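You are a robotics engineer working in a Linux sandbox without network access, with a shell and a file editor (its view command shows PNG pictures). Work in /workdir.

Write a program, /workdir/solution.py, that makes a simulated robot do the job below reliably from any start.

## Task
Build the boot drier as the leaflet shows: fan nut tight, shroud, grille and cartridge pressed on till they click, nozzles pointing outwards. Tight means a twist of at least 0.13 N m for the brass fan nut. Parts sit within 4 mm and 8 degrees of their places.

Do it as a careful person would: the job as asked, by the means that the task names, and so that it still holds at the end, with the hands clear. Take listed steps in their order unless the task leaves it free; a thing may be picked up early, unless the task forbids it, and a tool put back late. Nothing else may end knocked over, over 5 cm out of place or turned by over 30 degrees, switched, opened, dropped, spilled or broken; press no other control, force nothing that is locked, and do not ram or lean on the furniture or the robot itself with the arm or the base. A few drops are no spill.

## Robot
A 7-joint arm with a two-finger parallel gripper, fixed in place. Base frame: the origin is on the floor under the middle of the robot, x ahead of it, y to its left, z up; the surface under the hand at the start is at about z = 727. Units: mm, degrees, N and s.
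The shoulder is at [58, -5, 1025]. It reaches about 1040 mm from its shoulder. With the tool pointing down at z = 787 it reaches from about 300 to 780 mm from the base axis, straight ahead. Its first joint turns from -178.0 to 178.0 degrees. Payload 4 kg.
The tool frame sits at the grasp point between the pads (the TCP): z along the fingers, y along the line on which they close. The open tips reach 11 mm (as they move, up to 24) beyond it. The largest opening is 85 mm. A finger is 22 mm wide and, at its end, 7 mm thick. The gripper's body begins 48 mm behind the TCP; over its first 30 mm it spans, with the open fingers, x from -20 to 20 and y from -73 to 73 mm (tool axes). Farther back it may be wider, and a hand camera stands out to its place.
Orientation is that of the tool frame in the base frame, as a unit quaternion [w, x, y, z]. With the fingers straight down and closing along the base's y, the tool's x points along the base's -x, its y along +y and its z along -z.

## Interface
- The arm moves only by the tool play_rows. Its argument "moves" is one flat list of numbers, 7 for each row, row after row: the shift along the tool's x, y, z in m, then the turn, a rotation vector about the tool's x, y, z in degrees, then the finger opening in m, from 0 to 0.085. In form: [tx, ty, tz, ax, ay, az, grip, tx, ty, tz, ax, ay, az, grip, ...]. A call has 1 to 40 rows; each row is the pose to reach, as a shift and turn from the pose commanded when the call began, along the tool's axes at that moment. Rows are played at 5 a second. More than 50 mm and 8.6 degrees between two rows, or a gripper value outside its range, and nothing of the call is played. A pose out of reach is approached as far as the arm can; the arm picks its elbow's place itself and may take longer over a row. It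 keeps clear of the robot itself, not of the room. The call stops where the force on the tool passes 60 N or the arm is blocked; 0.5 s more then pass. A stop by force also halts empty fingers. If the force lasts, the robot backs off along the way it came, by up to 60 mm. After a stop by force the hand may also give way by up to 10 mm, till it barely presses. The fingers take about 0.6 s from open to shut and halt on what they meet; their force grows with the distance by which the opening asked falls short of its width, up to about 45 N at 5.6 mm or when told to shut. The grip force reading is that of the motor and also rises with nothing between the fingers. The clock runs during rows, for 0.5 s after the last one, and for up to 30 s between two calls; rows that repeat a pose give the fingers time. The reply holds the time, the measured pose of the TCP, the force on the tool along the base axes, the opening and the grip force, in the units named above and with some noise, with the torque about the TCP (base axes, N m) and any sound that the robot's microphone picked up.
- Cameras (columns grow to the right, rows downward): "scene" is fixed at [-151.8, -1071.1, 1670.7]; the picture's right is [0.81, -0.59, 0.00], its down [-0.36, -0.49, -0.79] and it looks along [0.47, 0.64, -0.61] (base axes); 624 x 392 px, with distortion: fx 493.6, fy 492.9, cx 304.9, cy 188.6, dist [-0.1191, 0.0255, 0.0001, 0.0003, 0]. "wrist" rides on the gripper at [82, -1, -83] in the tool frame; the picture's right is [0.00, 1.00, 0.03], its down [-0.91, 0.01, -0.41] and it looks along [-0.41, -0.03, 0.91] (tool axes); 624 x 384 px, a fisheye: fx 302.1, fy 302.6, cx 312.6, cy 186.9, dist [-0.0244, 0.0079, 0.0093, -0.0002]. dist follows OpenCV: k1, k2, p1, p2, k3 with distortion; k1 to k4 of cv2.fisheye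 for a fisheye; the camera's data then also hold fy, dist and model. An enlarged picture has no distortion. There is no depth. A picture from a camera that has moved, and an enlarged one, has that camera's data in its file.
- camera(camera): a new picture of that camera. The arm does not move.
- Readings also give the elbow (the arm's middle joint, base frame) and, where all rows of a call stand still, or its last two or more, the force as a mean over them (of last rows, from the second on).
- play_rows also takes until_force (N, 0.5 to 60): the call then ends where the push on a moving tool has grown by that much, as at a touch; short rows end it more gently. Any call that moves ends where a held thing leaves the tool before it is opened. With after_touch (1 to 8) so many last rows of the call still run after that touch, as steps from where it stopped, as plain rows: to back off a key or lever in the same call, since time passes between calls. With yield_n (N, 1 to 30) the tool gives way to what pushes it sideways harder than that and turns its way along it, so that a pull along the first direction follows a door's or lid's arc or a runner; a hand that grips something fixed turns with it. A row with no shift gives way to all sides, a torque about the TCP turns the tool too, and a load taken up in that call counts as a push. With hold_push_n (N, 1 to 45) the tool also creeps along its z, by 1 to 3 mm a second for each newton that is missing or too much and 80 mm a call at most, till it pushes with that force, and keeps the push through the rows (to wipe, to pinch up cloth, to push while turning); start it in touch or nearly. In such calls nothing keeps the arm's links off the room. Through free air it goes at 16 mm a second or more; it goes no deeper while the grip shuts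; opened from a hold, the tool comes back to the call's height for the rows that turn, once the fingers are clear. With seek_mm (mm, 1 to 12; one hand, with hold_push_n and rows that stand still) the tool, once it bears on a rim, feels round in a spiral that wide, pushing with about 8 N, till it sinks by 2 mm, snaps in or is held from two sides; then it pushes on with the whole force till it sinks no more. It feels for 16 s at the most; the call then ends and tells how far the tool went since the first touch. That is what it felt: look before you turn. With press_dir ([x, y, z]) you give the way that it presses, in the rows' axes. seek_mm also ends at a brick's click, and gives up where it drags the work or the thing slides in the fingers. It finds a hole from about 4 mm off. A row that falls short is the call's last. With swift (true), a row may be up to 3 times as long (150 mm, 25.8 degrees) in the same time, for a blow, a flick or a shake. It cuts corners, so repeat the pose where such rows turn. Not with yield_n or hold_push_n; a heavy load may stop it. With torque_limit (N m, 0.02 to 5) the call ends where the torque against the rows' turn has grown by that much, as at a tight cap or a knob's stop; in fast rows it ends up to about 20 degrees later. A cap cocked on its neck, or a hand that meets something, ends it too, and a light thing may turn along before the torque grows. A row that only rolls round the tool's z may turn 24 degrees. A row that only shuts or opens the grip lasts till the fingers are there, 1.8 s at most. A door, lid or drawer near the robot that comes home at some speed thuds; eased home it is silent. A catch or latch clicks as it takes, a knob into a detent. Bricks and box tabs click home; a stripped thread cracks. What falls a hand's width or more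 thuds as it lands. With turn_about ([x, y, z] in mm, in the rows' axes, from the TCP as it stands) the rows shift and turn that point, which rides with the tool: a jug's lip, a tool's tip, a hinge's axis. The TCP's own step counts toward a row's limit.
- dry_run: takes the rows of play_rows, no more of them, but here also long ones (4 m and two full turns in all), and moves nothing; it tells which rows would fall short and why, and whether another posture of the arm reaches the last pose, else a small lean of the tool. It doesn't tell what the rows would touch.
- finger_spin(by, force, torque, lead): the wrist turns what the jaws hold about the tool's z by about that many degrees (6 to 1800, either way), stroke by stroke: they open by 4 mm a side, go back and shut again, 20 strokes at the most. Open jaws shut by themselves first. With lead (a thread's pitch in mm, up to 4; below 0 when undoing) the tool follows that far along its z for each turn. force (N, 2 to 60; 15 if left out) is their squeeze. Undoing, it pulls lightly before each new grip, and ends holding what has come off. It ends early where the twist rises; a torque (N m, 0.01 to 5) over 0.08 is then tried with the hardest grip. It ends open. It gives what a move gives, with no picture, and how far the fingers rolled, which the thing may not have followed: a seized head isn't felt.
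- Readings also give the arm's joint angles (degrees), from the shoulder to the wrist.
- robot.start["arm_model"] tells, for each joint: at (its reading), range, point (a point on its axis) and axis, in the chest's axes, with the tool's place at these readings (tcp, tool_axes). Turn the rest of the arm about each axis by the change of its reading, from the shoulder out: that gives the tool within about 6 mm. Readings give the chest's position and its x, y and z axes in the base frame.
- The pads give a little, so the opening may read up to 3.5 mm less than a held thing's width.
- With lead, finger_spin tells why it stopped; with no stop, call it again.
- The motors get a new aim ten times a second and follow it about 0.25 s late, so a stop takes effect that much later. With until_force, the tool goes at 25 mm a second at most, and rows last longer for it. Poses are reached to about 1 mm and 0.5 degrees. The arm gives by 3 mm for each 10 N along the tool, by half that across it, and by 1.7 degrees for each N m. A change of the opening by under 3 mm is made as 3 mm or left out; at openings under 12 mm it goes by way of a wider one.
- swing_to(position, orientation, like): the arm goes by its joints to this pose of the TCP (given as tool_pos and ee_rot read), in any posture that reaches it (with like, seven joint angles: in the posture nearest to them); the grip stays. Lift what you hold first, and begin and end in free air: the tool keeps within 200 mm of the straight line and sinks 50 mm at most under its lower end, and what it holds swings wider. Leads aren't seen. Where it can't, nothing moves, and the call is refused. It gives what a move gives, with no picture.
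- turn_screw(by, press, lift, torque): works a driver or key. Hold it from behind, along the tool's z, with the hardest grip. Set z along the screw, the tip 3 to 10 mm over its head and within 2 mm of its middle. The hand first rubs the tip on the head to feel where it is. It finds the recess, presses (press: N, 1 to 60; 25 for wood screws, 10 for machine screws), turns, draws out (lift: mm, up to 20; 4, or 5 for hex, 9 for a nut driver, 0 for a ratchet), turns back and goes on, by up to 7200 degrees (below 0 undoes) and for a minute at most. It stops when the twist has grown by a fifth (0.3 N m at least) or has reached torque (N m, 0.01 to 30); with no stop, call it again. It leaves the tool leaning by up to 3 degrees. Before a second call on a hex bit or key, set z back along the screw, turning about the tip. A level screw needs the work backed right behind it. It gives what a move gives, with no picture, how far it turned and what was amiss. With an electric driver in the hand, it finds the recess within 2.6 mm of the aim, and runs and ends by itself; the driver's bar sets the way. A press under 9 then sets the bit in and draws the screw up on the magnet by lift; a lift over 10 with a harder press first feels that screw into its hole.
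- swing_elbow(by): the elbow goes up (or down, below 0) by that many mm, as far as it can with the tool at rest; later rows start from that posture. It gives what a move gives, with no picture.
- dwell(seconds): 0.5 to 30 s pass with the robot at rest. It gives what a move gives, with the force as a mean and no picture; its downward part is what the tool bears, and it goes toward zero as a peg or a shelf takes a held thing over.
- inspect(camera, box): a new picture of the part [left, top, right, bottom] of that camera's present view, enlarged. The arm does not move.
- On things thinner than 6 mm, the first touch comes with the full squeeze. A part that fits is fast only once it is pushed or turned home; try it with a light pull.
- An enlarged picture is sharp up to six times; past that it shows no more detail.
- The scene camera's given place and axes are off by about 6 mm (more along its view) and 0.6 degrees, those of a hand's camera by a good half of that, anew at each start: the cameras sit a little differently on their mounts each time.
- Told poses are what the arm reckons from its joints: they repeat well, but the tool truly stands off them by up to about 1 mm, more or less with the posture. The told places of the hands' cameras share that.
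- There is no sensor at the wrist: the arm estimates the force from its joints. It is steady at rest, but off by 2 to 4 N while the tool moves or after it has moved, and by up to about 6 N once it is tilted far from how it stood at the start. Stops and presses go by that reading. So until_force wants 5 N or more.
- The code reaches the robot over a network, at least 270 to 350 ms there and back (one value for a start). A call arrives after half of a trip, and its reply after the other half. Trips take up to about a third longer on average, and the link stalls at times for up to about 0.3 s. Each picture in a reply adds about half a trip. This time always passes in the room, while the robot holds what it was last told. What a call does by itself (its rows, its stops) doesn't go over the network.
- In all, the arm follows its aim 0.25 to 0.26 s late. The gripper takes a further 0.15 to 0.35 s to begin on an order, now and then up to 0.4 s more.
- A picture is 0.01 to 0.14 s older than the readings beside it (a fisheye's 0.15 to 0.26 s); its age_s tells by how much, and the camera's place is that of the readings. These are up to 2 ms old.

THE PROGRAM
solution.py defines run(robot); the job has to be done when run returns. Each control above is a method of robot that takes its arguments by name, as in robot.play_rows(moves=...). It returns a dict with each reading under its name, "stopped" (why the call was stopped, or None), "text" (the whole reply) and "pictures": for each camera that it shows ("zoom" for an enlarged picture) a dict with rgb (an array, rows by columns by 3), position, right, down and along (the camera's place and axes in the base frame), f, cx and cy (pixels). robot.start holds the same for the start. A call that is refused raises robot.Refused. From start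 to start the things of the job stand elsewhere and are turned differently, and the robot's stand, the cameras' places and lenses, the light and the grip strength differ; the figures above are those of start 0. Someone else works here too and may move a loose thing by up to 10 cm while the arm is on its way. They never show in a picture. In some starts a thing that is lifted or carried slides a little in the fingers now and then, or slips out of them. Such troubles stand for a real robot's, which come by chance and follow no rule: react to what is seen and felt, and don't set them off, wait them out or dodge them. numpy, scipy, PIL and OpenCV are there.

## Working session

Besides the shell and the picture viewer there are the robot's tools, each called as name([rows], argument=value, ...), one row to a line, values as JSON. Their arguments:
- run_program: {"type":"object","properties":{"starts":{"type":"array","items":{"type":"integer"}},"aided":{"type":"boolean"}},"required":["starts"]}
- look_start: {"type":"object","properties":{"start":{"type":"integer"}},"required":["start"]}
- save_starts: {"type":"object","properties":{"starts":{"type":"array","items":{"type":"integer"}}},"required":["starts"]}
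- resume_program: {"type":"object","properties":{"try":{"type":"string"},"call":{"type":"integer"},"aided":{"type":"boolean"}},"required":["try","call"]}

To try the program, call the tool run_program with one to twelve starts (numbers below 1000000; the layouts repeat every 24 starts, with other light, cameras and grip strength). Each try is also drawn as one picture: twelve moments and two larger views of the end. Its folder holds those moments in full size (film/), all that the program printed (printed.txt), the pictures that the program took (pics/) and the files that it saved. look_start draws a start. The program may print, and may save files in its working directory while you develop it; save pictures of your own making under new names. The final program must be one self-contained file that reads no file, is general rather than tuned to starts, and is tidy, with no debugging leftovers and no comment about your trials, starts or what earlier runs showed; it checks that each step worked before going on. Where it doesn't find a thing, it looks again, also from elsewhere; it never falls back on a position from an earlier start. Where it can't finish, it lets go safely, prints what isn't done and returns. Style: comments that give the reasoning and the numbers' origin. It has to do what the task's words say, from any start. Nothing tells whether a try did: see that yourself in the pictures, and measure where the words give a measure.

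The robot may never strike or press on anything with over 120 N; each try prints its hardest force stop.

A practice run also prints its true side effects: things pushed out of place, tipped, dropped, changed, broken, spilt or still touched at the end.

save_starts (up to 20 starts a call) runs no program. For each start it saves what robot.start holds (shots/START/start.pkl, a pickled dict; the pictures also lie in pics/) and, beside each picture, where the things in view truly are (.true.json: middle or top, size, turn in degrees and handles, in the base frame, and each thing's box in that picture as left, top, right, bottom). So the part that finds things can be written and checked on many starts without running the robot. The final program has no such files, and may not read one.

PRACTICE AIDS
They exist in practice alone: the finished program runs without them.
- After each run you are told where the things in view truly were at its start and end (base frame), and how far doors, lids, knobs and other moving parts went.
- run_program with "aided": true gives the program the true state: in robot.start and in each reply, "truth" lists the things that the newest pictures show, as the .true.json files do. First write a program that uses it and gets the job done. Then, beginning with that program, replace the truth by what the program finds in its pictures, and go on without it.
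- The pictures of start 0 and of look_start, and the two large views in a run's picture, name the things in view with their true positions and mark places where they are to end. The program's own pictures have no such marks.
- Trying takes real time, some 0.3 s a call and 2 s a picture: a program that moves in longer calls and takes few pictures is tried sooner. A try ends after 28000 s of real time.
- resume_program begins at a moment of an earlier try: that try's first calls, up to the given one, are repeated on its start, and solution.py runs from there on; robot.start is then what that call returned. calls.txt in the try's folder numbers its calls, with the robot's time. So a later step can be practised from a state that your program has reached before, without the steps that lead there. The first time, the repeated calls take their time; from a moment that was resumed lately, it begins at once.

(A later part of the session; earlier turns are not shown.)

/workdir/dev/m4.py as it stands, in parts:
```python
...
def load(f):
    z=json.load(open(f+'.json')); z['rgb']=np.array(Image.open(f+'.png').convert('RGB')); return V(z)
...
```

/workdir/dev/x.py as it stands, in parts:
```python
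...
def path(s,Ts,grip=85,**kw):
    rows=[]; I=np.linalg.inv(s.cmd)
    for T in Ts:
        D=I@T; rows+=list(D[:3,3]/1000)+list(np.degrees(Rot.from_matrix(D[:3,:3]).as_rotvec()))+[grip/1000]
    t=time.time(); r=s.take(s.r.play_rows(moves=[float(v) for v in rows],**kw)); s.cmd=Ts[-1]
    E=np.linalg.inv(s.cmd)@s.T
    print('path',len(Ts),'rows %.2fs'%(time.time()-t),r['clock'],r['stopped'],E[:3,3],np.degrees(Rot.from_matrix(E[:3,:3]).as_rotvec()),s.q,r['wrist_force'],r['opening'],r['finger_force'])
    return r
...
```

run_program(starts=[190,191,192,194,195,196,197,198,200,205,209,211])

```text
start 190: the program ran to its end; ended at 2079 s after 943 calls; force stops 0; side effects: none; picture: runs/031_start190/film.png
truly, at the start (base frame, mm): boot drier base middle [667.0, 42.0, 790.0], turned -94.0 degrees; grey drip dish middle [501.0, 456.0, 750.0], turned -150.0 degrees; long white duct middle [676.0, 256.0, 800.0], turned -149.0 degrees; short yellow duct middle [570.0, 382.0, 778.0], turned 151.0 degrees; orange nozzle middle [810.0, -232.0, 755.0], turned 78.0 degrees; grey drip dish middle [551.0, 266.0, 750.0], turned -92.0 degrees; long white duct middle [693.0, 371.0, 800.0], turned 94.0 degrees; short yellow duct middle [618.0, 435.0, 778.0], turned 94.0 degrees; orange nozzle middle [663.0, -217.0, 792.0], turned -86.0 degrees; grey drip dish middle [405.0, 376.0, 750.0], turned -64.0 degrees; long white duct middle [629.0, 296.0, 800.0], turned 94.0 degrees; orange nozzle middle [610.0, -312.0, 759.0], turned -171.0 degrees; grey drip dish middle [445.0, 281.0, 750.0], turned 105.0 degrees; long white duct middle [644.0, 490.0, 800.0], turned -164.0 degrees; orange nozzle middle [458.0, -329.0, 759.0], turned 44.0 degrees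; black fan rotor middle [464.0, 185.0, 755.0], turned -136.0 degrees
truly, at the end (base frame, mm): boot drier base middle [667.0, 42.0, 790.0], turned -94.0 degrees; grey drip dish middle [719.0, 143.0, 803.0], turned -94.0 degrees; long white duct middle [630.0, 149.0, 854.0], turned -94.0 degrees; short yellow duct middle [630.0, 149.0, 928.0], turned 86.0 degrees; orange nozzle middle [631.0, 170.0, 995.0], turned 86.0 degrees; grey drip dish middle [616.0, -59.0, 803.0], turned 87.0 degrees; long white duct middle [719.0, 143.0, 854.0], turned 86.0 degrees; short yellow duct middle [720.0, 143.0, 928.0], turned 86.0 degrees; orange nozzle middle [721.0, 164.0, 995.0], turned 86.0 degrees; grey drip dish middle [706.0, -64.0, 803.0], turned 86.0 degrees; long white duct middle [706.0, -65.0, 854.0], turned -4.0 degrees; orange nozzle middle [704.0, -87.0, 943.0], turned -94.0 degrees; grey drip dish middle [629.0, 149.0, 803.0], turned 86.0 degrees; long white duct middle [616.0, -59.0, 854.0], turned 86.0 degrees; orange nozzle middle [614.0, -81.0, 943.0], turned -94.0 degrees; white air filter middle [696.0, 40.0, 857.0], turned -58.0 degrees
Trouble: the nozzle has slipped out of the fingers
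Trouble: the nozzle did not go in
The boot drier is built.

start 191: the program ran to its end; ended at 1847 s after 791 calls; force stops 0; side effects: none; picture: runs/031_start191/film.png
truly, at the start (base frame, mm): boot drier base middle [619.0, -68.0, 799.0], turned -95.0 degrees; grey drip dish middle [469.0, 273.0, 759.0], turned 112.0 degrees; long white duct middle [642.0, 158.0, 809.0], turned 96.0 degrees; short yellow duct middle [523.0, 329.0, 787.0], turned -147.0 degrees; orange nozzle middle [789.0, -346.0, 762.0], turned -166.0 degrees; grey drip dish middle [495.0, 116.0, 759.0], turned 128.0 degrees; long white duct middle [634.0, 227.0, 809.0], turned 96.0 degrees; short yellow duct middle [556.0, 289.0, 787.0], turned 96.0 degrees; orange nozzle middle [625.0, -362.0, 802.0], turned -84.0 degrees; grey drip dish middle [377.0, 253.0, 759.0], turned 117.0 degrees; long white duct middle [572.0, 150.0, 809.0], turned 96.0 degrees; orange nozzle middle [537.0, -332.0, 777.0], turned 97.0 degrees; grey drip dish middle [381.0, 111.0, 759.0], turned 128.0 degrees; long white duct middle [564.0, 220.0, 809.0], turned 96.0 degrees; orange nozzle middle [663.0, -461.0, 768.0], turned -121.0 degrees; black fan rotor middle [424.0, -49.0, 764.0], turned 12.0 degrees
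truly, at the end (base frame, mm): boot drier base middle [618.0, -68.0, 799.0], turned -95.0 degrees; grey drip dish middle [582.0, 39.0, 812.0], turned 85.0 degrees; long white duct middle [582.0, 39.0, 863.0], turned 175.0 degrees; short yellow duct middle [582.0, 40.0, 937.0], turned 175.0 degrees; orange nozzle middle [584.0, 61.0, 1004.0], turned 85.0 degrees; grey drip dish middle [671.0, 32.0, 812.0], turned 85.0 degrees; long white duct middle [671.0, 32.0, 863.0], turned -5.0 degrees; short yellow duct middle [671.0, 32.0, 937.0], turned -5.0 degrees; orange nozzle middle [652.0, -197.0, 952.0], turned -95.0 degrees; grey drip dish middle [654.0, -176.0, 812.0], turned -95.0 degrees; long white duct middle [564.0, -168.0, 863.0], turned 85.0 degrees; orange nozzle middle [673.0, 53.0, 1004.0], turned 86.0 degrees; grey drip dish middle [564.0, -168.0, 812.0], turned 85.0 degrees; long white duct middle [654.0, -176.0, 863.0], turned 85.0 degrees; orange nozzle middle [562.0, -190.0, 952.0], turned -95.0 degrees; white air filter middle [646.0, -71.0, 867.0], turned 23.0 degrees
Trouble: the cartridge has slipped out of the fingers
The boot drier is built.

start 192: the program ran to its end; ended at 2022 s after 905 calls; force stops 0; side effects: none; picture: runs/031_start192/film.png
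truly, at the start (base frame, mm): boot drier base middle [602.0, -201.0, 787.0], turned -95.0 degrees; grey drip dish middle [500.0, 166.0, 747.0], turned -141.0 degrees; long white duct middle [759.0, 21.0, 785.0], turned 178.0 degrees; short yellow duct middle [539.0, 345.0, 743.0], turned 70.0 degrees; orange nozzle middle [649.0, -565.0, 756.0], turned -159.0 degrees; grey drip dish middle [516.0, 15.0, 747.0], turned -136.0 degrees; long white duct middle [671.0, 111.0, 797.0], turned 87.0 degrees; short yellow duct middle [609.0, 236.0, 775.0], turned -38.0 degrees; orange nozzle middle [519.0, -508.0, 756.0], turned -138.0 degrees; grey drip dish middle [373.0, 225.0, 746.0], turned -131.0 degrees; long white duct middle [598.0, 45.0, 797.0], turned 87.0 degrees; orange nozzle middle [491.0, -465.0, 789.0], turned -93.0 degrees; grey drip dish middle [378.0, 80.0, 747.0], turned 64.0 degrees; long white duct middle [601.0, 115.0, 797.0], turned 87.0 degrees; orange nozzle middle [343.0, -449.0, 756.0], turned 125.0 degrees; black fan rotor middle [409.0, -133.0, 752.0], turned -113.0 degrees
truly, at the end (base frame, mm): boot drier base middle [602.0, -202.0, 787.0], turned -95.0 degrees; grey drip dish middle [638.0, -310.0, 800.0], turned -95.0 degrees; long white duct middle [567.0, -94.0, 851.0], turned 175.0 degrees; short yellow duct middle [567.0, -94.0, 925.0], turned -95.0 degrees; orange nozzle middle [658.0, -80.0, 992.0], turned 85.0 degrees; grey drip dish middle [567.0, -94.0, 800.0], turned -95.0 degrees; long white duct middle [656.0, -102.0, 851.0], turned 175.0 degrees; short yellow duct middle [656.0, -102.0, 925.0], turned -96.0 degrees; orange nozzle middle [569.0, -73.0, 992.0], turned 85.0 degrees; grey drip dish middle [548.0, -301.0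, 800.0], turned -95.0 degrees; long white duct middle [548.0, -302.0, 851.0], turned 85.0 degrees; orange nozzle middle [636.0, -331.0, 940.0], turned -95.0 degrees; grey drip dish middle [656.0, -102.0, 800.0], turned 85.0 degrees; long white duct middle [637.0, -309.0, 851.0], turned 175.0 degrees; orange nozzle middle [546.0, -323.0, 940.0], turned -95.0 degrees; white air filter middle [631.0, -205.0, 854.0], turned -159.0 degrees
Trouble: the nozzle has slipped out of the fingers
The boot drier is built.

start 194: the program ran to its end; ended at 1996 s after 912 calls; force stops 0; side effects: none; picture: runs/031_start194/film.png
truly, at the start (base frame, mm): boot drier base middle [636.0, -144.0, 780.0], turned -82.0 degrees; grey drip dish middle [540.0, 213.0, 740.0], turned 76.0 degrees; long white duct middle [801.0, 93.0, 778.0], turned 80.0 degrees; short yellow duct middle [703.0, 159.0, 768.0], turned 90.0 degrees; orange nozzle middle [749.0, -436.0, 749.0], turned 95.0 degrees; grey drip dish middle [544.0, 74.0, 740.0], turned -61.0 degrees; long white duct middle [634.0, 89.0, 790.0], turned 90.0 degrees; short yellow duct middle [568.0, 278.0, 768.0], turned -173.0 degrees; orange nozzle middle [631.0, -425.0, 783.0], turned -90.0 degrees; grey drip dish middle [446.0, 213.0, 740.0], turned 152.0 degrees; long white duct middle [703.0, 229.0, 790.0], turned 90.0 degrees; orange nozzle middle [518.0, -461.0, 749.0], turned -127.0 degrees; grey drip dish middle [364.0, 96.0, 728.0], turned -82.0 degrees; long white duct middle [658.0, 283.0, 790.0], turned 56.0 degrees; orange nozzle middle [404.0, -451.0, 749.0], turned 101.0 degrees; black fan rotor middle [475.0, -12.0, 745.0], turned -147.0 degrees
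truly, at the end (base frame, mm): boot drier base middle [637.0, -144.0, 780.0], turned -82.0 degrees; grey drip dish middle [608.0, -254.0, 793.0], turned 98.0 degrees; long white duct middle [577.0, -48.0, 844.0], turned 8.0 degrees; short yellow duct middle [667.0, -35.0, 918.0], turned 99.0 degrees; orange nozzle middle [575.0, -27.0, 986.0], turned 98.0 degrees; grey drip dish middle [696.0, -241.0, 793.0], turned -82.0 degrees; long white duct middle [666.0, -35.0, 844.0], turned 98.0 degrees; short yellow duct middle [578.0, -48.0, 918.0], turned 8.0 degrees; orange nozzle middle [700.0, -262.0, 934.0], turned -82.0 degrees; grey drip dish middle [666.0, -34.0, 793.0], turned 99.0 degrees; long white duct middle [697.0, -240.0, 844.0], turned 98.0 degrees; orange nozzle middle [611.0, -275.0, 934.0], turned -81.0 degrees; grey drip dish middle [577.0, -48.0, 793.0], turned -82.0 degrees; long white duct middle [607.0, -253.0, 844.0], turned 99.0 degrees; orange nozzle middle [663.0, -14.0, 986.0], turned 99.0 degrees; white air filter middle [665.0, -140.0, 848.0], turned -68.0 degrees
The boot drier is built.

start 195: the program ran to its end; ended at 1994 s after 903 calls; force stops 0; side effects: none; picture: runs/031_start195/film.png
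truly, at the start (base frame, mm): boot drier base middle [715.0, 0.0, 780.0], turned -73.0 degrees; grey drip dish middle [586.0, 325.0, 740.0], turned 129.0 degrees; long white duct middle [682.0, 191.0, 790.0], turned -109.0 degrees; short yellow duct middle [706.0, 457.0, 756.0], turned 156.0 degrees; orange nozzle middle [886.0, -313.0, 746.0], turned 104.0 degrees; grey drip dish middle [465.0, 78.0, 737.0], turned 56.0 degrees; long white duct middle [622.0, 447.0, 778.0], turned -178.0 degrees; short yellow duct middle [693.0, 243.0, 768.0], turned 96.0 degrees; orange nozzle middle [740.0, -270.0, 783.0], turned -84.0 degrees; grey drip dish middle [450.0, 368.0, 740.0], turned 130.0 degrees; long white duct middle [679.0, 382.0, 790.0], turned 96.0 degrees; orange nozzle middle [652.0, -364.0, 749.0], turned -68.0 degrees; grey drip dish middle [430.0, 199.0, 728.0], turned -80.0 degrees; long white duct middle [686.0, 312.0, 790.0], turned 96.0 degrees; orange nozzle middle [607.0, -275.0, 783.0], turned 114.0 degrees; black fan rotor middle [571.0, 150.0, 745.0], turned 161.0 degrees
truly, at the end (base frame, mm): boot drier base middle [715.0, 0.0, 780.0], turned -73.0 degrees; grey drip dish middle [788.0, -86.0, 793.0], turned 106.0 degrees; long white duct middle [701.0, -112.0, 844.0], turned 17.0 degrees; short yellow duct middle [642.0, 87.0, 918.0], turned 107.0 degrees; orange nozzle middle [635.0, 108.0, 985.0], turned 107.0 degrees; grey drip dish middle [700.0, -112.0, 793.0], turned 106.0 degrees; long white duct middle [642.0, 87.0, 844.0], turned -163.0 degrees; short yellow duct middle [729.0, 113.0, 918.0], turned 107.0 degrees; orange nozzle middle [708.0, -133.0, 933.0], turned -73.0 degrees; grey drip dish middle [729.0, 114.0, 793.0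], turned -73.0 degrees; long white duct middle [788.0, -87.0, 844.0], turned 107.0 degrees; orange nozzle middle [722.0, 134.0, 985.0], turned 107.0 degrees; grey drip dish middle [643.0, 87.0, 793.0], turned -73.0 degrees; long white duct middle [729.0, 113.0, 844.0], turned 107.0 degrees; orange nozzle middle [795.0, -108.0, 933.0], turned -73.0 degrees; white air filter middle [742.0, 8.0, 847.0], turned -35.0 degrees
The boot drier is built.

start 196: the program ran to its end; ended at 2271 s after 976 calls; force stops 0; side effects: none; picture: runs/031_start196/film.png
truly, at the start (base frame, mm): boot drier base middle [732.0, -102.0, 794.0], turned 103.0 degrees; grey drip dish middle [516.0, 306.0, 754.0], turned -81.0 degrees; long white duct middle [800.0, 148.0, 792.0], turned -12.0 degrees; short yellow duct middle [681.0, 366.0, 782.0], turned -142.0 degrees; orange nozzle middle [830.0, -373.0, 763.0], turned 157.0 degrees; grey drip dish middle [533.0, 157.0, 754.0], turned 31.0 degrees; long white duct middle [667.0, 245.0, 804.0], turned 102.0 degrees; short yellow duct middle [598.0, 230.0, 782.0], turned 102.0 degrees; orange nozzle middle [712.0, -343.0, 797.0], turned -78.0 degrees; grey drip dish middle [410.0, 286.0, 754.0], turned 57.0 degrees; long white duct middle [613.0, 162.0, 804.0], turned 102.0 degrees; orange nozzle middle [615.0, -443.0, 763.0], turned -39.0 degrees; grey drip dish middle [431.0, 132.0, 754.0], turned -81.0 degrees; long white duct middle [584.0, 299.0, 804.0], turned 102.0 degrees; orange nozzle middle [425.0, -368.0, 751.0], turned -39.0 degrees; black fan rotor middle [551.0, -46.0, 759.0], turned -84.0 degrees
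truly, at the end (base frame, mm): boot drier base middle [727.0, -103.0, 794.0], turned 103.0 degrees; grey drip dish middle [661.0, -11.0, 807.0], turned -77.0 degrees; long white duct middle [661.0, -11.0, 858.0], turned 103.0 degrees; short yellow duct middle [706.0, -214.0, 932.0], turned -168.0 degrees; orange nozzle middle [656.0, 10.0, 947.0], turned 103.0 degrees; grey drip dish middle [705.0, -214.0, 807.0], turned 103.0 degrees; long white duct middle [748.0, 9.0, 858.0], turned 103.0 degrees; short yellow duct middle [794.0, -194.0, 932.0], turned -166.0 degrees; orange nozzle middle [799.0, -216.0, 999.0], turned -77.0 degrees; grey drip dish middle [748.0, 9.0, 807.0], turned 103.0 degrees; long white duct middle [706.0, -214.0, 858.0], turned -78.0 degrees; orange nozzle middle [711.0, -235.0, 999.0], turned -78.0 degrees; grey drip dish middle [793.0, -194.0, 807.0], turned 103.0 degrees; long white duct middle [794.0, -194.0, 858.0], turned -167.0 degrees; orange nozzle middle [743.0, 30.0, 947.0], turned 103.0 degrees; white air filter middle [700.0, -109.0, 861.0], turned 27.0 degrees
Trouble: stopped in row 3: the held thing left the tool; the commanded pose is now the measured one
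Trouble: the nozzle is not where it was seen
The boot drier is built.

start 197: the program ran to its end; ended at 1936 s after 900 calls; force stops 0; side effects: none; picture: runs/031_start197/film.png
truly, at the start (base frame, mm): boot drier base middle [723.0, -62.0, 787.0], turned -14.0 degrees; grey drip dish middle [637.0, 400.0, 749.0], turned -2.0 degrees; long white duct middle [865.0, 322.0, 799.0], turned -26.0 degrees; short yellow duct middle [700.0, 79.0, 777.0], turned -96.0 degrees; orange nozzle middle [810.0, -317.0, 746.0], turned 70.0 degrees; grey drip dish middle [661.0, 180.0, 749.0], turned 159.0 degrees; long white duct middle [827.0, 219.0, 799.0], turned 74.0 degrees; short yellow duct middle [803.0, 348.0, 777.0], turned 38.0 degrees; orange nozzle middle [774.0, -406.0, 746.0], turned -67.0 degrees; grey drip dish middle [457.0, 321.0, 737.0], turned -27.0 degrees; long white duct middle [741.0, 171.0, 799.0], turned 165.0 degrees; orange nozzle middle [498.0, -341.0, 758.0], turned 10.0 degrees; grey drip dish middle [557.0, 223.0, 749.0], turned -149.0 degrees; long white duct middle [719.0, 254.0, 799.0], turned 80.0 degrees; orange nozzle middle [375.0, -343.0, 758.0], turned -63.0 degrees; black fan rotor middle [565.0, 104.0, 754.0], turned -180.0 degrees
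truly, at the end (base frame, mm): boot drier base middle [723.0, -62.0, 787.0], turned -14.0 degrees; grey drip dish middle [813.0, -130.0, 798.0], turned -14.0 degrees; long white duct middle [612.0, -80.0, 853.0], turned -14.0 degrees; short yellow duct middle [635.0, 6.0, 927.0], turned -104.0 degrees; orange nozzle middle [593.0, -76.0, 994.0], turned 166.0 degrees; grey drip dish middle [835.0, -44.0, 799.0], turned 166.0 degrees; long white duct middle [836.0, -43.0, 850.0], turned 76.0 degrees; short yellow duct middle [613.0, -80.0, 927.0], turned -14.0 degrees; orange nozzle middle [615.0, 11.0, 994.0], turned 166.0 degrees; grey drip dish middle [611.0, -80.0, 802.0], turned 166.0 degrees; long white duct middle [814.0, -131.0, 849.0], turned 76.0 degrees; orange nozzle middle [858.0, -49.0, 938.0], turned -14.0 degrees; grey drip dish middle [633.0, 7.0, 802.0], turned 166.0 degrees; long white duct middle [634.0, 7.0, 853.0], turned 76.0 degrees; orange nozzle middle [836.0, -137.0, 938.0], turned -14.0 degrees; white air filter middle [730.0, -34.0, 854.0], turned 154.0 degrees
The boot drier is built.

start 198: the program ran to its end; ended at 2086 s after 934 calls; force stops 0; side effects: none; picture: runs/031_start198/film.png
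truly, at the start (base frame, mm): boot drier base middle [647.0, -202.0, 786.0], turned 77.0 degrees; grey drip dish middle [501.0, 280.0, 746.0], turned 82.0 degrees; long white duct middle [624.0, -2.0, 796.0], turned 72.0 degrees; short yellow duct middle [638.0, 256.0, 774.0], turned -63.0 degrees; orange nozzle middle [604.0, -482.0, 755.0], turned -166.0 degrees; grey drip dish middle [529.0, 72.0, 746.0], turned -123.0 degrees; long white duct middle [682.0, 137.0, 796.0], turned 84.0 degrees; short yellow duct middle [670.0, 341.0, 742.0], turned -120.0 degrees; orange nozzle middle [537.0, -434.0, 788.0], turned -97.0 degrees; grey drip dish middle [436.0, 169.0, 746.0], turned 160.0 degrees; long white duct middle [604.0, 76.0, 796.0], turned 83.0 degrees; orange nozzle middle [462.0, -425.0, 788.0], turned -97.0 degrees; grey drip dish middle [342.0, 79.0, 741.0], turned 134.0 degrees; long white duct middle [612.0, 145.0, 796.0], turned 83.0 degrees; orange nozzle middle [387.0, -507.0, 755.0], turned -119.0 degrees; black fan rotor middle [416.0, -246.0, 751.0], turned 177.0 degrees
truly, at the end (base frame, mm): boot drier base middle [645.0, -202.0, 786.0], turned 78.0 degrees; grey drip dish middle [666.0, -314.0, 799.0], turned 78.0 degrees; long white duct middle [623.0, -91.0, 850.0], turned 78.0 degrees; short yellow duct middle [667.0, -313.0, 924.0], turned -12.0 degrees; orange nozzle middle [627.0, -70.0, 939.0], turned 78.0 degrees; grey drip dish middle [579.0, -295.0, 799.0], turned 78.0 degrees; long white duct middle [710.0, -110.0, 850.0], turned -12.0 degrees; short yellow duct middle [579.0, -295.0, 924.0], turned 79.0 degrees; orange nozzle middle [714.0, -88.0, 939.0], turned 78.0 degrees; grey drip dish middle [710.0, -110.0, 799.0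], turned 78.0 degrees; long white duct middle [579.0, -295.0, 850.0], turned 79.0 degrees; orange nozzle middle [662.0, -335.0, 991.0], turned -102.0 degrees; grey drip dish middle [622.0, -91.0, 799.0], turned -102.0 degrees; long white duct middle [667.0, -313.0, 850.0], turned 78.0 degrees; orange nozzle middle [574.0, -316.0, 991.0], turned -102.0 degrees; white air filter middle [618.0, -196.0, 853.0], turned 161.0 degrees
Trouble: the shroud is not where it was seen
Trouble: the nozzle has slipped out of the fingers
The boot drier is built.

start 200: the program ran to its end; ended at 5751 s after 2268 calls; force stops 0; side effects: none; picture: runs/031_start200/film.png
truly, at the start (base frame, mm): boot drier base middle [724.0, -28.0, 796.0], turned 77.0 degrees; grey drip dish middle [576.0, 327.0, 758.0], turned -16.0 degrees; long white duct middle [868.0, 210.0, 754.0], turned -129.0 degrees; short yellow duct middle [641.0, 210.0, 786.0], turned -4.0 degrees; orange nozzle middle [770.0, -310.0, 755.0], turned 116.0 degrees; grey drip dish middle [550.0, 213.0, 758.0], turned 80.0 degrees; long white duct middle [609.0, 424.0, 796.0], turned -84.0 degrees; short yellow duct middle [719.0, 485.0, 754.0], turned 168.0 degrees; orange nozzle middle [592.0, -302.0, 801.0], turned -95.0 degrees; grey drip dish middle [426.0, 359.0, 758.0], turned -60.0 degrees; long white duct middle [723.0, 344.0, 808.0], turned 85.0 degrees; orange nozzle middle [343.0, -269.0, 763.0], turned 16.0 degrees; grey drip dish middle [394.0, 229.0, 755.0], turned 42.0 degrees; long white duct middle [647.0, 280.0, 808.0], turned 85.0 degrees; orange nozzle middle [545.0, -351.0, 769.0], turned -43.0 degrees; black fan rotor middle [504.0, -166.0, 763.0], turned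 -127.0 degrees
truly, at the end (base frame, mm): boot drier base middle [764.0, 36.0, 786.0], turned 110.0 degrees; grey drip dish middle [770.0, 150.0, 799.0], turned -70.0 degrees; long white duct middle [757.0, -77.0, 850.0], turned -70.0 degrees; short yellow duct middle [842.0, -46.0, 924.0], turned -70.0 degrees; grey drip dish middle [757.0, -77.0, 799.0], turned 111.0 degrees; long white duct middle [686.0, 119.0, 850.0], turned -70.0 degrees; short yellow duct middle [757.0, -77.0, 924.0], turned 110.0 degrees; orange nozzle middle [849.0, -67.0, 991.0], turned -71.0 degrees; grey drip dish middle [841.0, -47.0, 799.0], turned -70.0 degrees; long white duct middle [770.0, 149.0, 850.0], turned 110.0 degrees; orange nozzle middle [763.0, 170.0, 939.0], turned 110.0 degrees; grey drip dish middle [685.0, 119.0, 799.0], turned 110.0 degrees; long white duct middle [841.0, -46.0, 850.0], turned 110.0 degrees; orange nozzle middle [805.0, -247.0, 764.0], turned -87.0 degrees; white air filter middle [738.0, 27.0, 853.0], turned 74.0 degrees; green fan shroud middle [737.0, 27.0, 825.0], turned 96.0 degrees
Trouble: the hand has met something on its way
Trouble: the short duct is not where it was seen
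Trouble: no nozzle was found that the hand can take
Trouble: no nozzle was found that the hand can take
Trouble: no nozzle was found that the hand can take
Trouble: no nozzle was found that the hand can take
Trouble: no nozzle was found that the hand can take
Trouble: no nozzle was found that the hand can take
Trouble: no nozzle was found that the hand can take
Trouble: no nozzle was found that the hand can take
Trouble: no nozzle was found that the hand can take
Trouble: no nozzle was found that the hand can take
Giving up: too many tries
Not fitted: nozzle, nozzle.

start 205: the program ran to its end; ended at 2644 s after 1155 calls; force stops 0; side effects: none; picture: runs/031_start205/film.png
truly, at the start (base frame, mm): boot drier base middle [751.0, -135.0, 792.0], turned -109.0 degrees; grey drip dish middle [564.0, 204.0, 752.0], turned 124.0 degrees; long white duct middle [805.0, 117.0, 790.0], turned -28.0 degrees; short yellow duct middle [654.0, 109.0, 780.0], turned 92.0 degrees; orange nozzle middle [825.0, -409.0, 755.0], turned 73.0 degrees; grey drip dish middle [543.0, 86.0, 752.0], turned -109.0 degrees; long white duct middle [570.0, 294.0, 802.0], turned 25.0 degrees; short yellow duct middle [698.0, 296.0, 780.0], turned -87.0 degrees; orange nozzle middle [663.0, -405.0, 794.0], turned -88.0 degrees; grey drip dish middle [409.0, 248.0, 749.0], turned -13.0 degrees; long white duct middle [720.0, 251.0, 802.0], turned 92.0 degrees; orange nozzle middle [572.0, -444.0, 761.0], turned -152.0 degrees; grey drip dish middle [400.0, 96.0, 748.0], turned 132.0 degrees; long white duct middle [652.0, 179.0, 802.0], turned 92.0 degrees; orange nozzle middle [415.0, -454.0, 755.0], turned -10.0 degrees; black fan rotor middle [590.0,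 -3.0, 757.0], turned 76.0 degrees
truly, at the end (base frame, mm): boot drier base middle [752.0, -136.0, 792.0], turned -110.0 degrees; grey drip dish middle [746.0, -23.0, 805.0], turned 70.0 degrees; long white duct middle [674.0, -219.0, 856.0], turned -110.0 degrees; short yellow duct middle [830.0, -54.0, 930.0], turned 160.0 degrees; orange nozzle middle [753.0, -3.0, 997.0], turned 70.0 degrees; grey drip dish middle [759.0, -249.0, 805.0], turned 70.0 degrees; long white duct middle [745.0, -23.0, 856.0], turned 70.0 degrees; short yellow duct middle [745.0, -23.0, 930.0], turned -110.0 degrees; orange nozzle middle [838.0, -33.0, 997.0], turned 70.0 degrees; grey drip dish middle [829.0, -54.0, 805.0], turned 70.0 degrees; long white duct middle [830.0, -54.0, 856.0], turned -20.0 degrees; orange nozzle middle [752.0, -270.0, 945.0], turned -110.0 degrees; grey drip dish middle [675.0, -219.0, 805.0], turned -110.0 degrees; long white duct middle [759.0, -249.0, 856.0], turned 70.0 degrees; orange nozzle middle [667.0, -239.0, 945.0], turned -110.0 degrees; white air filter middle [779.0, -146.0, 859.0], turned 36.0 degrees
Trouble: the filter has slipped out of the fingers
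Trouble: the nozzle is not where it was seen
Trouble: the nozzle has slipped out of the fingers
Trouble: the nozzle has slipped out of the fingers
The boot drier is built.

start 209: the program ran to its end; ended at 2080 s after 914 calls; force stops 0; side effects: none; picture: runs/031_start209/film.png
truly, at the start (base frame, mm): boot drier base middle [687.0, -78.0, 799.0], turned -101.0 degrees; grey drip dish middle [591.0, 362.0, 759.0], turned -107.0 degrees; long white duct middle [802.0, 128.0, 809.0], turned 81.0 degrees; short yellow duct middle [647.0, 294.0, 787.0], turned -36.0 degrees; orange nozzle middle [730.0, -440.0, 768.0], turned -52.0 degrees; grey drip dish middle [625.0, 179.0, 759.0], turned 35.0 degrees; long white duct middle [747.0, 369.0, 809.0], turned -41.0 degrees; short yellow duct middle [651.0, 387.0, 787.0], turned 16.0 degrees; orange nozzle middle [653.0, -326.0, 802.0], turned -96.0 degrees; grey drip dish middle [470.0, 365.0, 755.0], turned 39.0 degrees; long white duct middle [713.0, 185.0, 809.0], turned 175.0 degrees; orange nozzle middle [578.0, -317.0, 802.0], turned -96.0 degrees; grey drip dish middle [460.0, 234.0, 754.0], turned -103.0 degrees; long white duct middle [721.0, 255.0, 809.0], turned 84.0 degrees; orange nozzle middle [401.0, -339.0, 764.0], turned 63.0 degrees; black fan rotor middle [531.0, 93.0, 764.0], turned 4.0 degrees
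truly, at the end (base frame, mm): boot drier base middle [687.0, -78.0, 799.0], turned -101.0 degrees; grey drip dish middle [624.0, -171.0, 812.0], turned 79.0 degrees; long white duct middle [664.0, 33.0, 863.0], turned -11.0 degrees; short yellow duct middle [664.0, 33.0, 937.0], turned -101.0 degrees; orange nozzle middle [619.0, -193.0, 953.0], turned -102.0 degrees; grey drip dish middle [752.0, 16.0, 812.0], turned -101.0 degrees; long white duct middle [623.0, -171.0, 863.0], turned 168.0 degrees; short yellow duct middle [752.0, 16.0, 937.0], turned -102.0 degrees; orange nozzle middle [668.0, 55.0, 1005.0], turned 79.0 degrees; grey drip dish middle [664.0, 33.0, 812.0], turned -101.0 degrees; long white duct middle [712.0, -188.0, 863.0], turned 79.0 degrees; orange nozzle middle [707.0, -210.0, 953.0], turned -102.0 degrees; grey drip dish middle [712.0, -189.0, 812.0], turned 79.0 degrees; long white duct middle [752.0, 16.0, 863.0], turned 78.0 degrees; orange nozzle middle [757.0, 38.0, 1005.0], turned 78.0 degrees; white air filter middle [715.0, -83.0, 867.0], turned 48.0 degrees
Trouble: the shroud has slipped out of the fingers
Trouble: the drip dish has slipped out of the fingers
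Trouble: the short duct has slipped out of the fingers
The boot drier is built.

start 211: the program ran to its end; ended at 1958 s after 882 calls; force stops 0; side effects: none; picture: runs/031_start211/film.png
truly, at the start (base frame, mm): boot drier base middle [650.0, 29.0, 792.0], turned 106.0 degrees; grey drip dish middle [515.0, 386.0, 752.0], turned 160.0 degrees; long white duct middle [767.0, 280.0, 790.0], turned -143.0 degrees; short yellow duct middle [533.0, 454.0, 780.0], turned 61.0 degrees; orange nozzle middle [809.0, -185.0, 755.0], turned -109.0 degrees; grey drip dish middle [521.0, 273.0, 752.0], turned -119.0 degrees; long white duct middle [664.0, 352.0, 802.0], turned 96.0 degrees; short yellow duct middle [626.0, 472.0, 780.0], turned 93.0 degrees; orange nozzle middle [657.0, -389.0, 756.0], turned -67.0 degrees; grey drip dish middle [339.0, 362.0, 748.0], turned -21.0 degrees; long white duct middle [601.0, 275.0, 802.0], turned 96.0 degrees; orange nozzle middle [574.0, -244.0, 794.0], turned -84.0 degrees; grey drip dish middle [410.0, 221.0, 752.0], turned 91.0 degrees; long white duct middle [594.0, 345.0, 802.0], turned 96.0 degrees; orange nozzle middle [415.0, -342.0, 756.0], turned -2.0 degrees; black fan rotor middle [470.0, 134.0, 757.0], turned -49.0 degrees
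truly, at the end (base frame, mm): boot drier base middle [648.0, 30.0, 792.0], turned 105.0 degrees; grey drip dish middle [577.0, 118.0, 805.0], turned 105.0 degrees; long white duct middle [578.0, 118.0, 856.0], turned -74.0 degrees; short yellow duct middle [719.0, -58.0, 930.0], turned 105.0 degrees; orange nozzle middle [571.0, 139.0, 945.0], turned 106.0 degrees; grey drip dish middle [720.0, -58.0, 805.0], turned 106.0 degrees; long white duct middle [664.0, 142.0, 856.0], turned 106.0 degrees; short yellow duct middle [633.0, -82.0, 930.0], turned 105.0 degrees; orange nozzle middle [658.0, 163.0, 945.0], turned 106.0 degrees; grey drip dish middle [665.0, 142.0, 805.0], turned 106.0 degrees; long white duct middle [633.0, -82.0, 856.0], turned 105.0 degrees; orange nozzle middle [725.0, -79.0, 997.0], turned -75.0 degrees; grey drip dish middle [633.0, -83.0, 805.0], turned -74.0 degrees; long white duct middle [719.0, -58.0, 856.0], turned 105.0 degrees; orange nozzle middle [639.0, -103.0, 997.0], turned -75.0 degrees; white air filter middle [622.0, 23.0, 859.0], turned 151.0 degrees
Trouble: the cartridge is not where it was seen
The boot drier is built.
```

View /workdir/runs/031_start200/film.png

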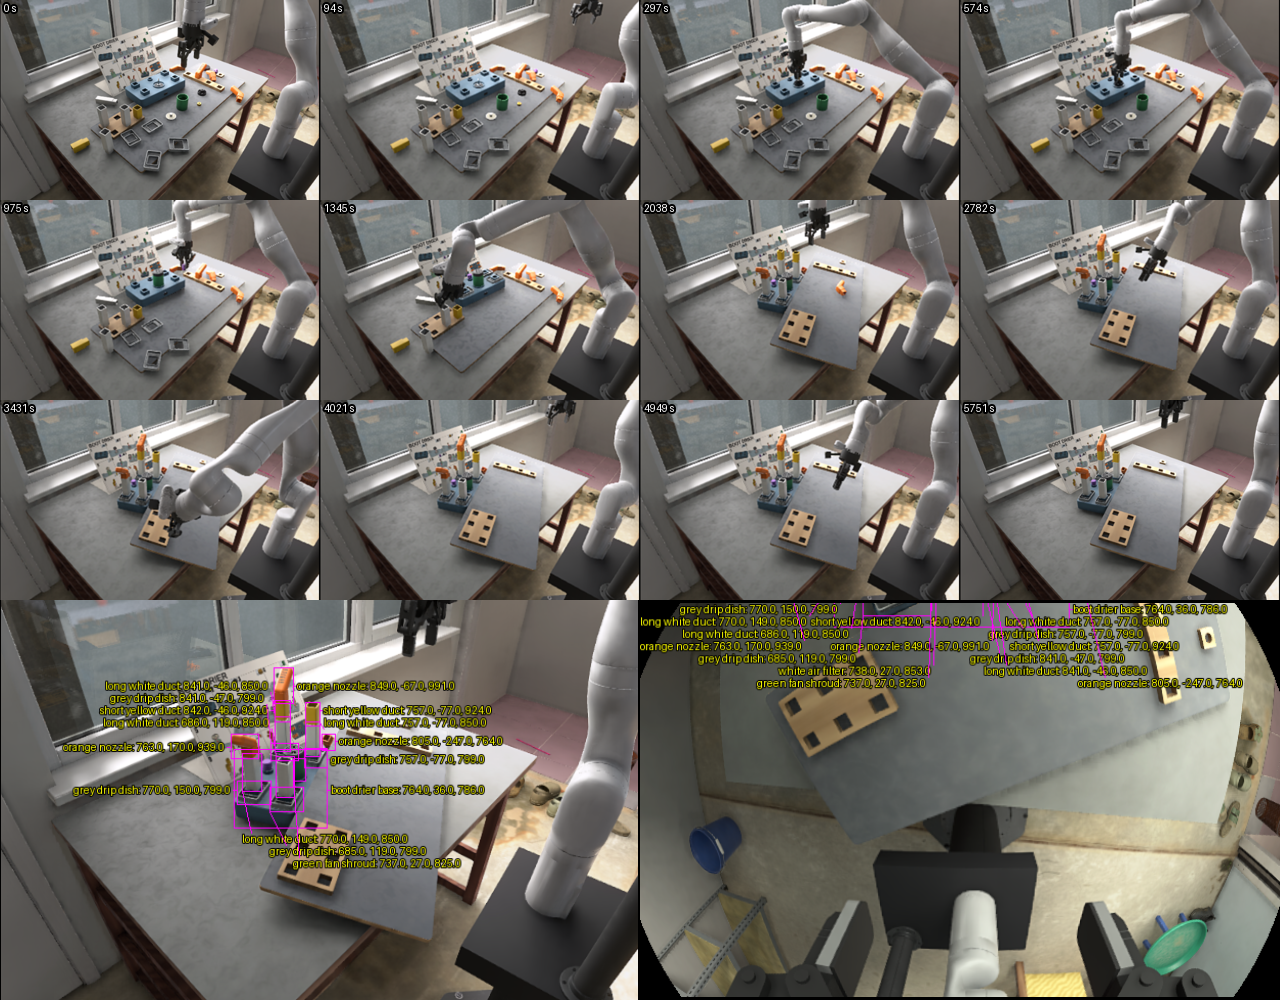

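```bash
cd /workdir; cp solution.py old/final_031.py; cp -r src old/src031; ls runs/031_start200 runs/031_start200/film; ls runs/031_start200/pics | wc -l; ls runs/031_start200/pics | head; head -c 1500 runs/031_start200/calls.txt
```

```text
runs/031_start200:
calls.txt
film
film.png
pics
printed.txt
solution.py

runs/031_start200/film:
00_0s.png
01_94s.png
02_297s.png
03_574s.png
04_975s.png
05_1345s.png
06_2038s.png
07_2782s.png
08_3431s.png
09_4021s.png
10_4949s.png
11_5751s.png
1084
000_scene.json
000_scene.png
000_wrist.json
000_wrist.png
005_zoom.json
005_zoom.png
009_zoom.json
009_zoom.png
012_zoom.json
012_zoom.png
1 4.5 s swing_to
2 9.0 s swing_to
3 10.3 s dwell
4 10.6 s inspect
5 12.8 s swing_to
6 14.1 s dwell
7 14.4 s inspect
8 16.7 s swing_to
9 18.0 s dwell
10 18.4 s inspect
11 41.4 s swing_to
12 42.8 s dwell
13 43.1 s inspect
14 45.3 s swing_to
15 46.6 s dwell
16 46.9 s inspect
17 49.4 s swing_to
18 50.7 s dwell
19 51.0 s inspect
20 53.1 s swing_to
21 54.4 s dwell
22 54.8 s inspect
23 57.0 s swing_to
24 58.3 s dwell
25 58.6 s inspect
26 61.4 s swing_to
27 62.7 s dwell
28 63.0 s inspect
29 65.6 s swing_to
30 67.0 s dwell
31 67.3 s inspect
32 69.6 s swing_to
33 70.9 s dwell
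34 71.3 s inspect
35 74.3 s swing_to
36 75.6 s dwell
37 75.9 s inspect
38 78.8 s swing_to
39 80.1 s dwell
40 80.4 s inspect
41 82.4 s swing_to
42 83.8 s dwell
43 84.1 s inspect
44 87.1 s swing_to
45 88.5 s dwell
46 88.8 s inspect
47 91.9 s swing_to
48 93.2 s dwell
49 93.5 s inspect
50 95.8 s swing_to
51 97.2 s dwell
52 97.5 s inspect
53 99.5 s swing_to
54 100.9 s dwell
55 101.2 s inspect
56 106.2 s swing_to
57 109.3 s swing_to
58 110.7 s dwell
59 111.0 s inspect
60 116.8 s swing_to
61 122.0 s swing_to
62 123.3 s dwell
63 123.7 s inspect
64 126.7 s swing_to
65 129.2 s swing_to
66 130.6 s dwell
67 130.9 s inspect
68 135.9 s swing_to
69 140.4 s swing_to
70 144.8 s swing_to
71 146.2 s dwell
72 146.5 s inspect
73 152.2 s swing_to
74 157.2 s swing_to
75 158.6 s dwell
76 158.9 s inspect
77 192.0 s swing_to
78 193.3 s dwell
79 193.6 s inspect
80 197.9 s swing_to
81 199.2 s dwell
82 199.5 s inspect
83 203.6 s swing_to
84 2
```

```bash
cd /workdir && python - <<'EOF'
import json,glob,os,numpy as np
d='runs/031_start200/'
out=[]
for l in open(d+'calls.txt'):
    w=l.split(); n,t=int(w[0]),float(w[1])
    if 1330<t<1750:
        s=' '.join(w[3:])
        f=d+'pics/%03d_zoom.json'%(n+1)
        if 'inspect' in s and os.path.exists(f):
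            j=json.load(open(f)); s='PIC %s %s\n'%(np.round(j['position']).astype(int).tolist(),np.round(j['along'],2).tolist())
        if s!='dwell': out.append('%d@%.0f %s'%(n,t,s.replace('swing_to','sw').replace('play_rows','pr')))
print(' '.join(out))
EOF
```

```text
574@1331 pr 575@1336 sw 576@1341 sw 577@1345 sw 579@1347 PIC [738, 181, 948] [-0.22, -0.44, -0.87]
 580@1348 pr 581@1351 pr 582@1353 pr 583@1356 pr 584@1360 sw 585@1362 sw 587@1364 inspect 588@1366 pr 589@1368 pr 591@1370 inspect 592@1371 pr 593@1374 pr 594@1375 pr 595@1376 pr 596@1380 pr 598@1381 inspect 599@1384 pr 600@1387 sw 601@1389 sw 603@1391 inspect 604@1392 pr 605@1395 pr 606@1397 pr 607@1400 pr 608@1403 sw 610@1404 PIC [591, 352, 954] [0.68, -0.11, -0.73]
 611@1406 pr 612@1408 pr 614@1409 inspect 615@1411 pr 616@1414 pr 617@1415 pr 618@1416 pr 619@1420 pr 621@1421 PIC [693, 86, 983] [0.62, -0.21, -0.76]
 622@1426 pr 623@1428 sw 624@1431 sw 626@1432 inspect 627@1434 pr 628@1437 pr 629@1438 pr 630@1442 pr 631@1448 sw 632@1453 sw 634@1454 inspect 635@1455 pr 636@1458 pr 638@1460 inspect 639@1461 pr 640@1463 pr 641@1464 pr 642@1467 pr 644@1469 inspect 645@1470 pr 646@1475 sw 647@1480 sw 649@1481 inspect 650@1484 sw 651@1486 sw 653@1488 inspect 654@1493 sw 655@1497 sw 657@1498 inspect 658@1502 pr 659@1508 sw 660@1510 sw 662@1511 inspect 663@1512 pr 664@1515 pr 665@1518 pr 666@1521 pr 667@1526 sw 668@1530 sw 669@1534 sw 670@1538 sw 672@1540 inspect 673@1541 pr 674@1543 pr 676@1545 inspect 677@1546 pr 678@1549 pr 679@1550 pr 680@1552 pr 681@1555 pr 683@1556 PIC [901, 229, 926] [0.13, 0.11, -0.99]
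 684@1558 pr 685@1564 sw 686@1569 sw 687@1572 sw 689@1573 inspect 690@1574 pr 691@1578 pr 692@1579 pr 693@1582 pr 694@1586 sw 695@1592 sw 697@1593 inspect 698@1595 pr 699@1597 pr 701@1598 PIC [544, 57, 938] [0.04, -0.17, -0.98]
 702@1600 pr 703@1603 pr 704@1604 pr 705@1605 pr 706@1608 pr 708@1610 inspect 709@1613 pr 710@1617 sw 711@1621 sw 713@1623 inspect 714@1624 pr 715@1628 pr 716@1629 pr 717@1632 pr 718@1637 sw 719@1640 sw 721@1642 inspect 722@1643 pr 723@1646 pr 725@1647 inspect 726@1649 pr 727@1650 pr 728@1652 pr 729@1655 pr 731@1656 inspect 732@1658 pr 733@1661 sw 734@1663 sw 736@1665 inspect 737@1670 sw 739@1671 inspect 740@1676 sw 741@1681 sw 743@1682 inspect 744@1687 pr 745@1691 sw 746@1694 sw 747@1697 sw 749@1699 inspect 750@1700 pr 751@1703 pr 752@1705 pr 753@1708 pr 754@1716 sw 755@1722 sw 756@1724 sw 758@1726 inspect 759@1727 pr 760@1729 pr 762@1730 inspect 763@1732 pr 764@1735 pr 765@1736 pr 766@1737 pr 767@1741 pr 769@1742 inspect 770@1748 pr
```

```bash
cd /workdir && python - <<'EOF'
import json,glob,os,numpy as np,cv2
d='runs/031_start200/'
out=[]
for l in open(d+'calls.txt'):
    w=l.split(); n,t=int(w[0]),float(w[1])
    if 1745<t<2060:
        s=' '.join(w[3:])
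        if s!='dwell': out.append('%d@%.0f %s'%(n,t,s.replace('swing_to','sw').replace('play_rows','pr').replace('inspect','PIC')))
print(' '.join(out))
fs=sorted(glob.glob(d+'pics/*_zoom.png'),key=lambda f:int(os.path.basename(f).split('_')[0]))
ins=[(int(l.split()[0]),float(l.split()[1])) for l in open(d+'calls.txt') if 'inspect' in l]
print(len(fs),len(ins))
ims=[]
for f,(n,t) in zip(fs,ins):
    if 1440<t<1900:
        im=cv2.resize(cv2.imread(f),(180,180),interpolation=cv2.INTER_AREA); cv2.putText(im,'%d'%n,(2,14),0,.5,(0,255,255),2); ims.append(im)
while len(ims)%8: ims.append(ims[0]*0)
cv2.imwrite('/tmp/m.png',np.vstack([np.hstack(ims[i:i+8]) for i in range(0,len(ims),8)]))
EOF
```

```text
770@1748 pr 771@1755 sw 772@1759 sw 773@1761 sw 774@1764 sw 776@1766 PIC 777@1767 pr 778@1770 pr 779@1772 pr 780@1775 pr 781@1781 sw 782@1784 sw 783@1787 sw 784@1790 sw 785@1792 sw 787@1794 PIC 788@1795 pr 789@1797 pr 791@1798 PIC 792@1800 pr 793@1803 pr 794@1804 pr 795@1806 pr 796@1809 pr 798@1810 PIC 799@1815 pr 800@1822 sw 801@1827 sw 802@1831 sw 803@1835 sw 805@1836 PIC 806@1838 pr 807@1841 pr 808@1843 pr 809@1846 pr 810@1850 sw 811@1853 sw 813@1855 PIC 814@1856 pr 815@1858 pr 817@1860 PIC 818@1865 pr 819@1868 pr 820@1869 pr 821@1871 pr 822@1874 pr 824@1875 PIC 825@1877 pr 826@1880 sw 828@1882 PIC 829@1886 sw 831@1888 PIC 832@1893 sw 833@1897 sw 835@1898 PIC 836@1902 pr 837@1909 sw 838@1913 sw 839@1917 sw 840@1919 sw 842@1921 PIC 843@1922 pr 844@1925 pr 845@1927 pr 846@1930 pr 847@1935 sw 848@1938 pr 849@1941 sw 850@1944 sw 852@1945 PIC 853@1958 sw 854@1964 sw 855@1965 sw 857@1967 PIC 858@1969 pr 860@1971 PIC 861@1973 sw 862@1978 sw 863@1982 sw 864@1986 pr 865@1988 pr 866@1989 pr 867@1990 pr 868@1992 sw 870@1994 PIC 871@1998 sw 873@2000 PIC 874@2004 sw 875@2008 sw 877@2009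 PIC 878@2022 pr 879@2025 sw 880@2028 sw 882@2029 PIC 883@2032 sw 885@2034 PIC 886@2038 sw 887@2040 sw 889@2042 PIC 890@2048 sw 892@2049 PIC 893@2052 sw 895@2054 PIC 896@2056 sw 898@2058 PIC
540 540
```

View /tmp/m.png

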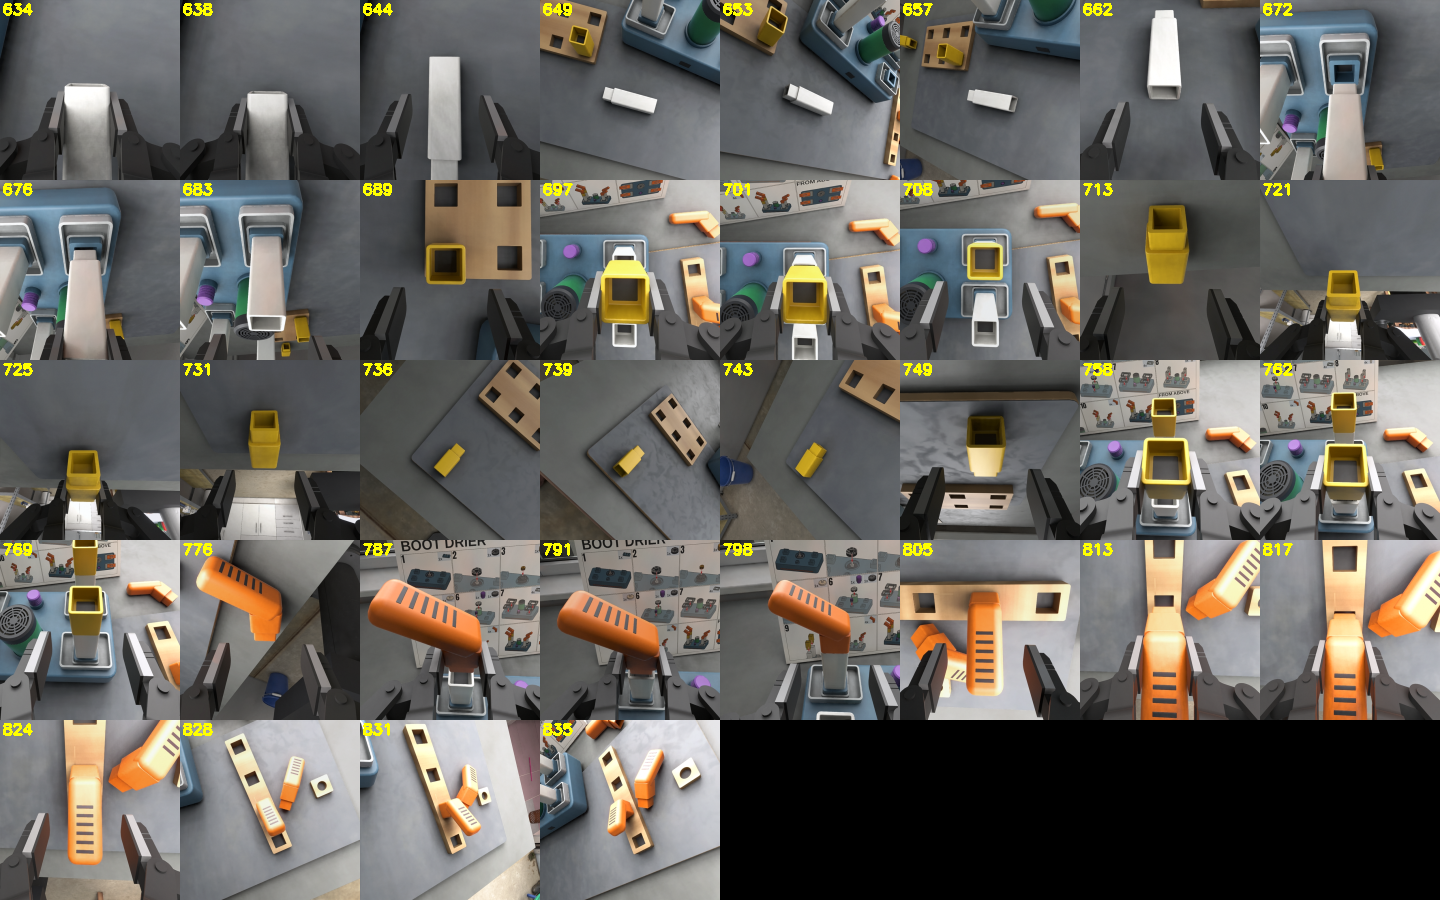

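```bash
cd /workdir && cat > dev/strip.py <<'EOF'
import json,glob,os,sys,numpy as np,cv2
d='runs/%s/'%sys.argv[1]; a,b,S,W=map(int,sys.argv[2:6])
fs=sorted(glob.glob(d+'pics/*_zoom.png'),key=lambda f:int(os.path.basename(f).split('_')[0]))
ins=[(int(l.split()[0]),float(l.split()[1])) for l in open(d+'calls.txt') if 'inspect' in l]
ims=[]
for f,(n,t) in zip(fs,ins):
    if a<=n<=b:
        j=json.load(open(f[:-3]+'json')); print(n,np.round(j['position']).astype(int).tolist(),np.round(j['along'],2).tolist())
        im=cv2.resize(cv2.imread(f),(S,S),interpolation=cv2.INTER_AREA); cv2.putText(im,'%d'%n,(2,14),0,.5,(0,255,255),2); ims.append(im)
while len(ims)%W: ims.append(ims[0]*0)
cv2.imwrite('/tmp/m.png',np.vstack([np.hstack(ims[i:i+W]) for i in range(0,len(ims),W)]))
EOF
python dev/strip.py 031_start200 840 892 280 5
```

```text
842 [516, -190, 943] [0.06, -0.53, -0.84]
852 [732, -132, 1164] [0.46, -0.06, -0.88]
857 [451, -247, 961] [-0.13, 0.01, -0.99]
860 [451, -258, 962] [-0.14, 0.03, -0.99]
870 [536, -255, 1135] [-0.03, 0.01, -1.0]
873 [614, -72, 1073] [-0.25, -0.49, -0.84]
877 [442, -432, 1074] [0.23, 0.5, -0.83]
882 [659, -27, 1305] [-0.03, 0.0, -1.0]
885 [659, 196, 1237] [-0.03, -0.55, -0.84]
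889 [640, -249, 1237] [0.01, 0.55, -0.83]
892 [630, -132, 1277] [-0.2, 0.04, -0.98]
```

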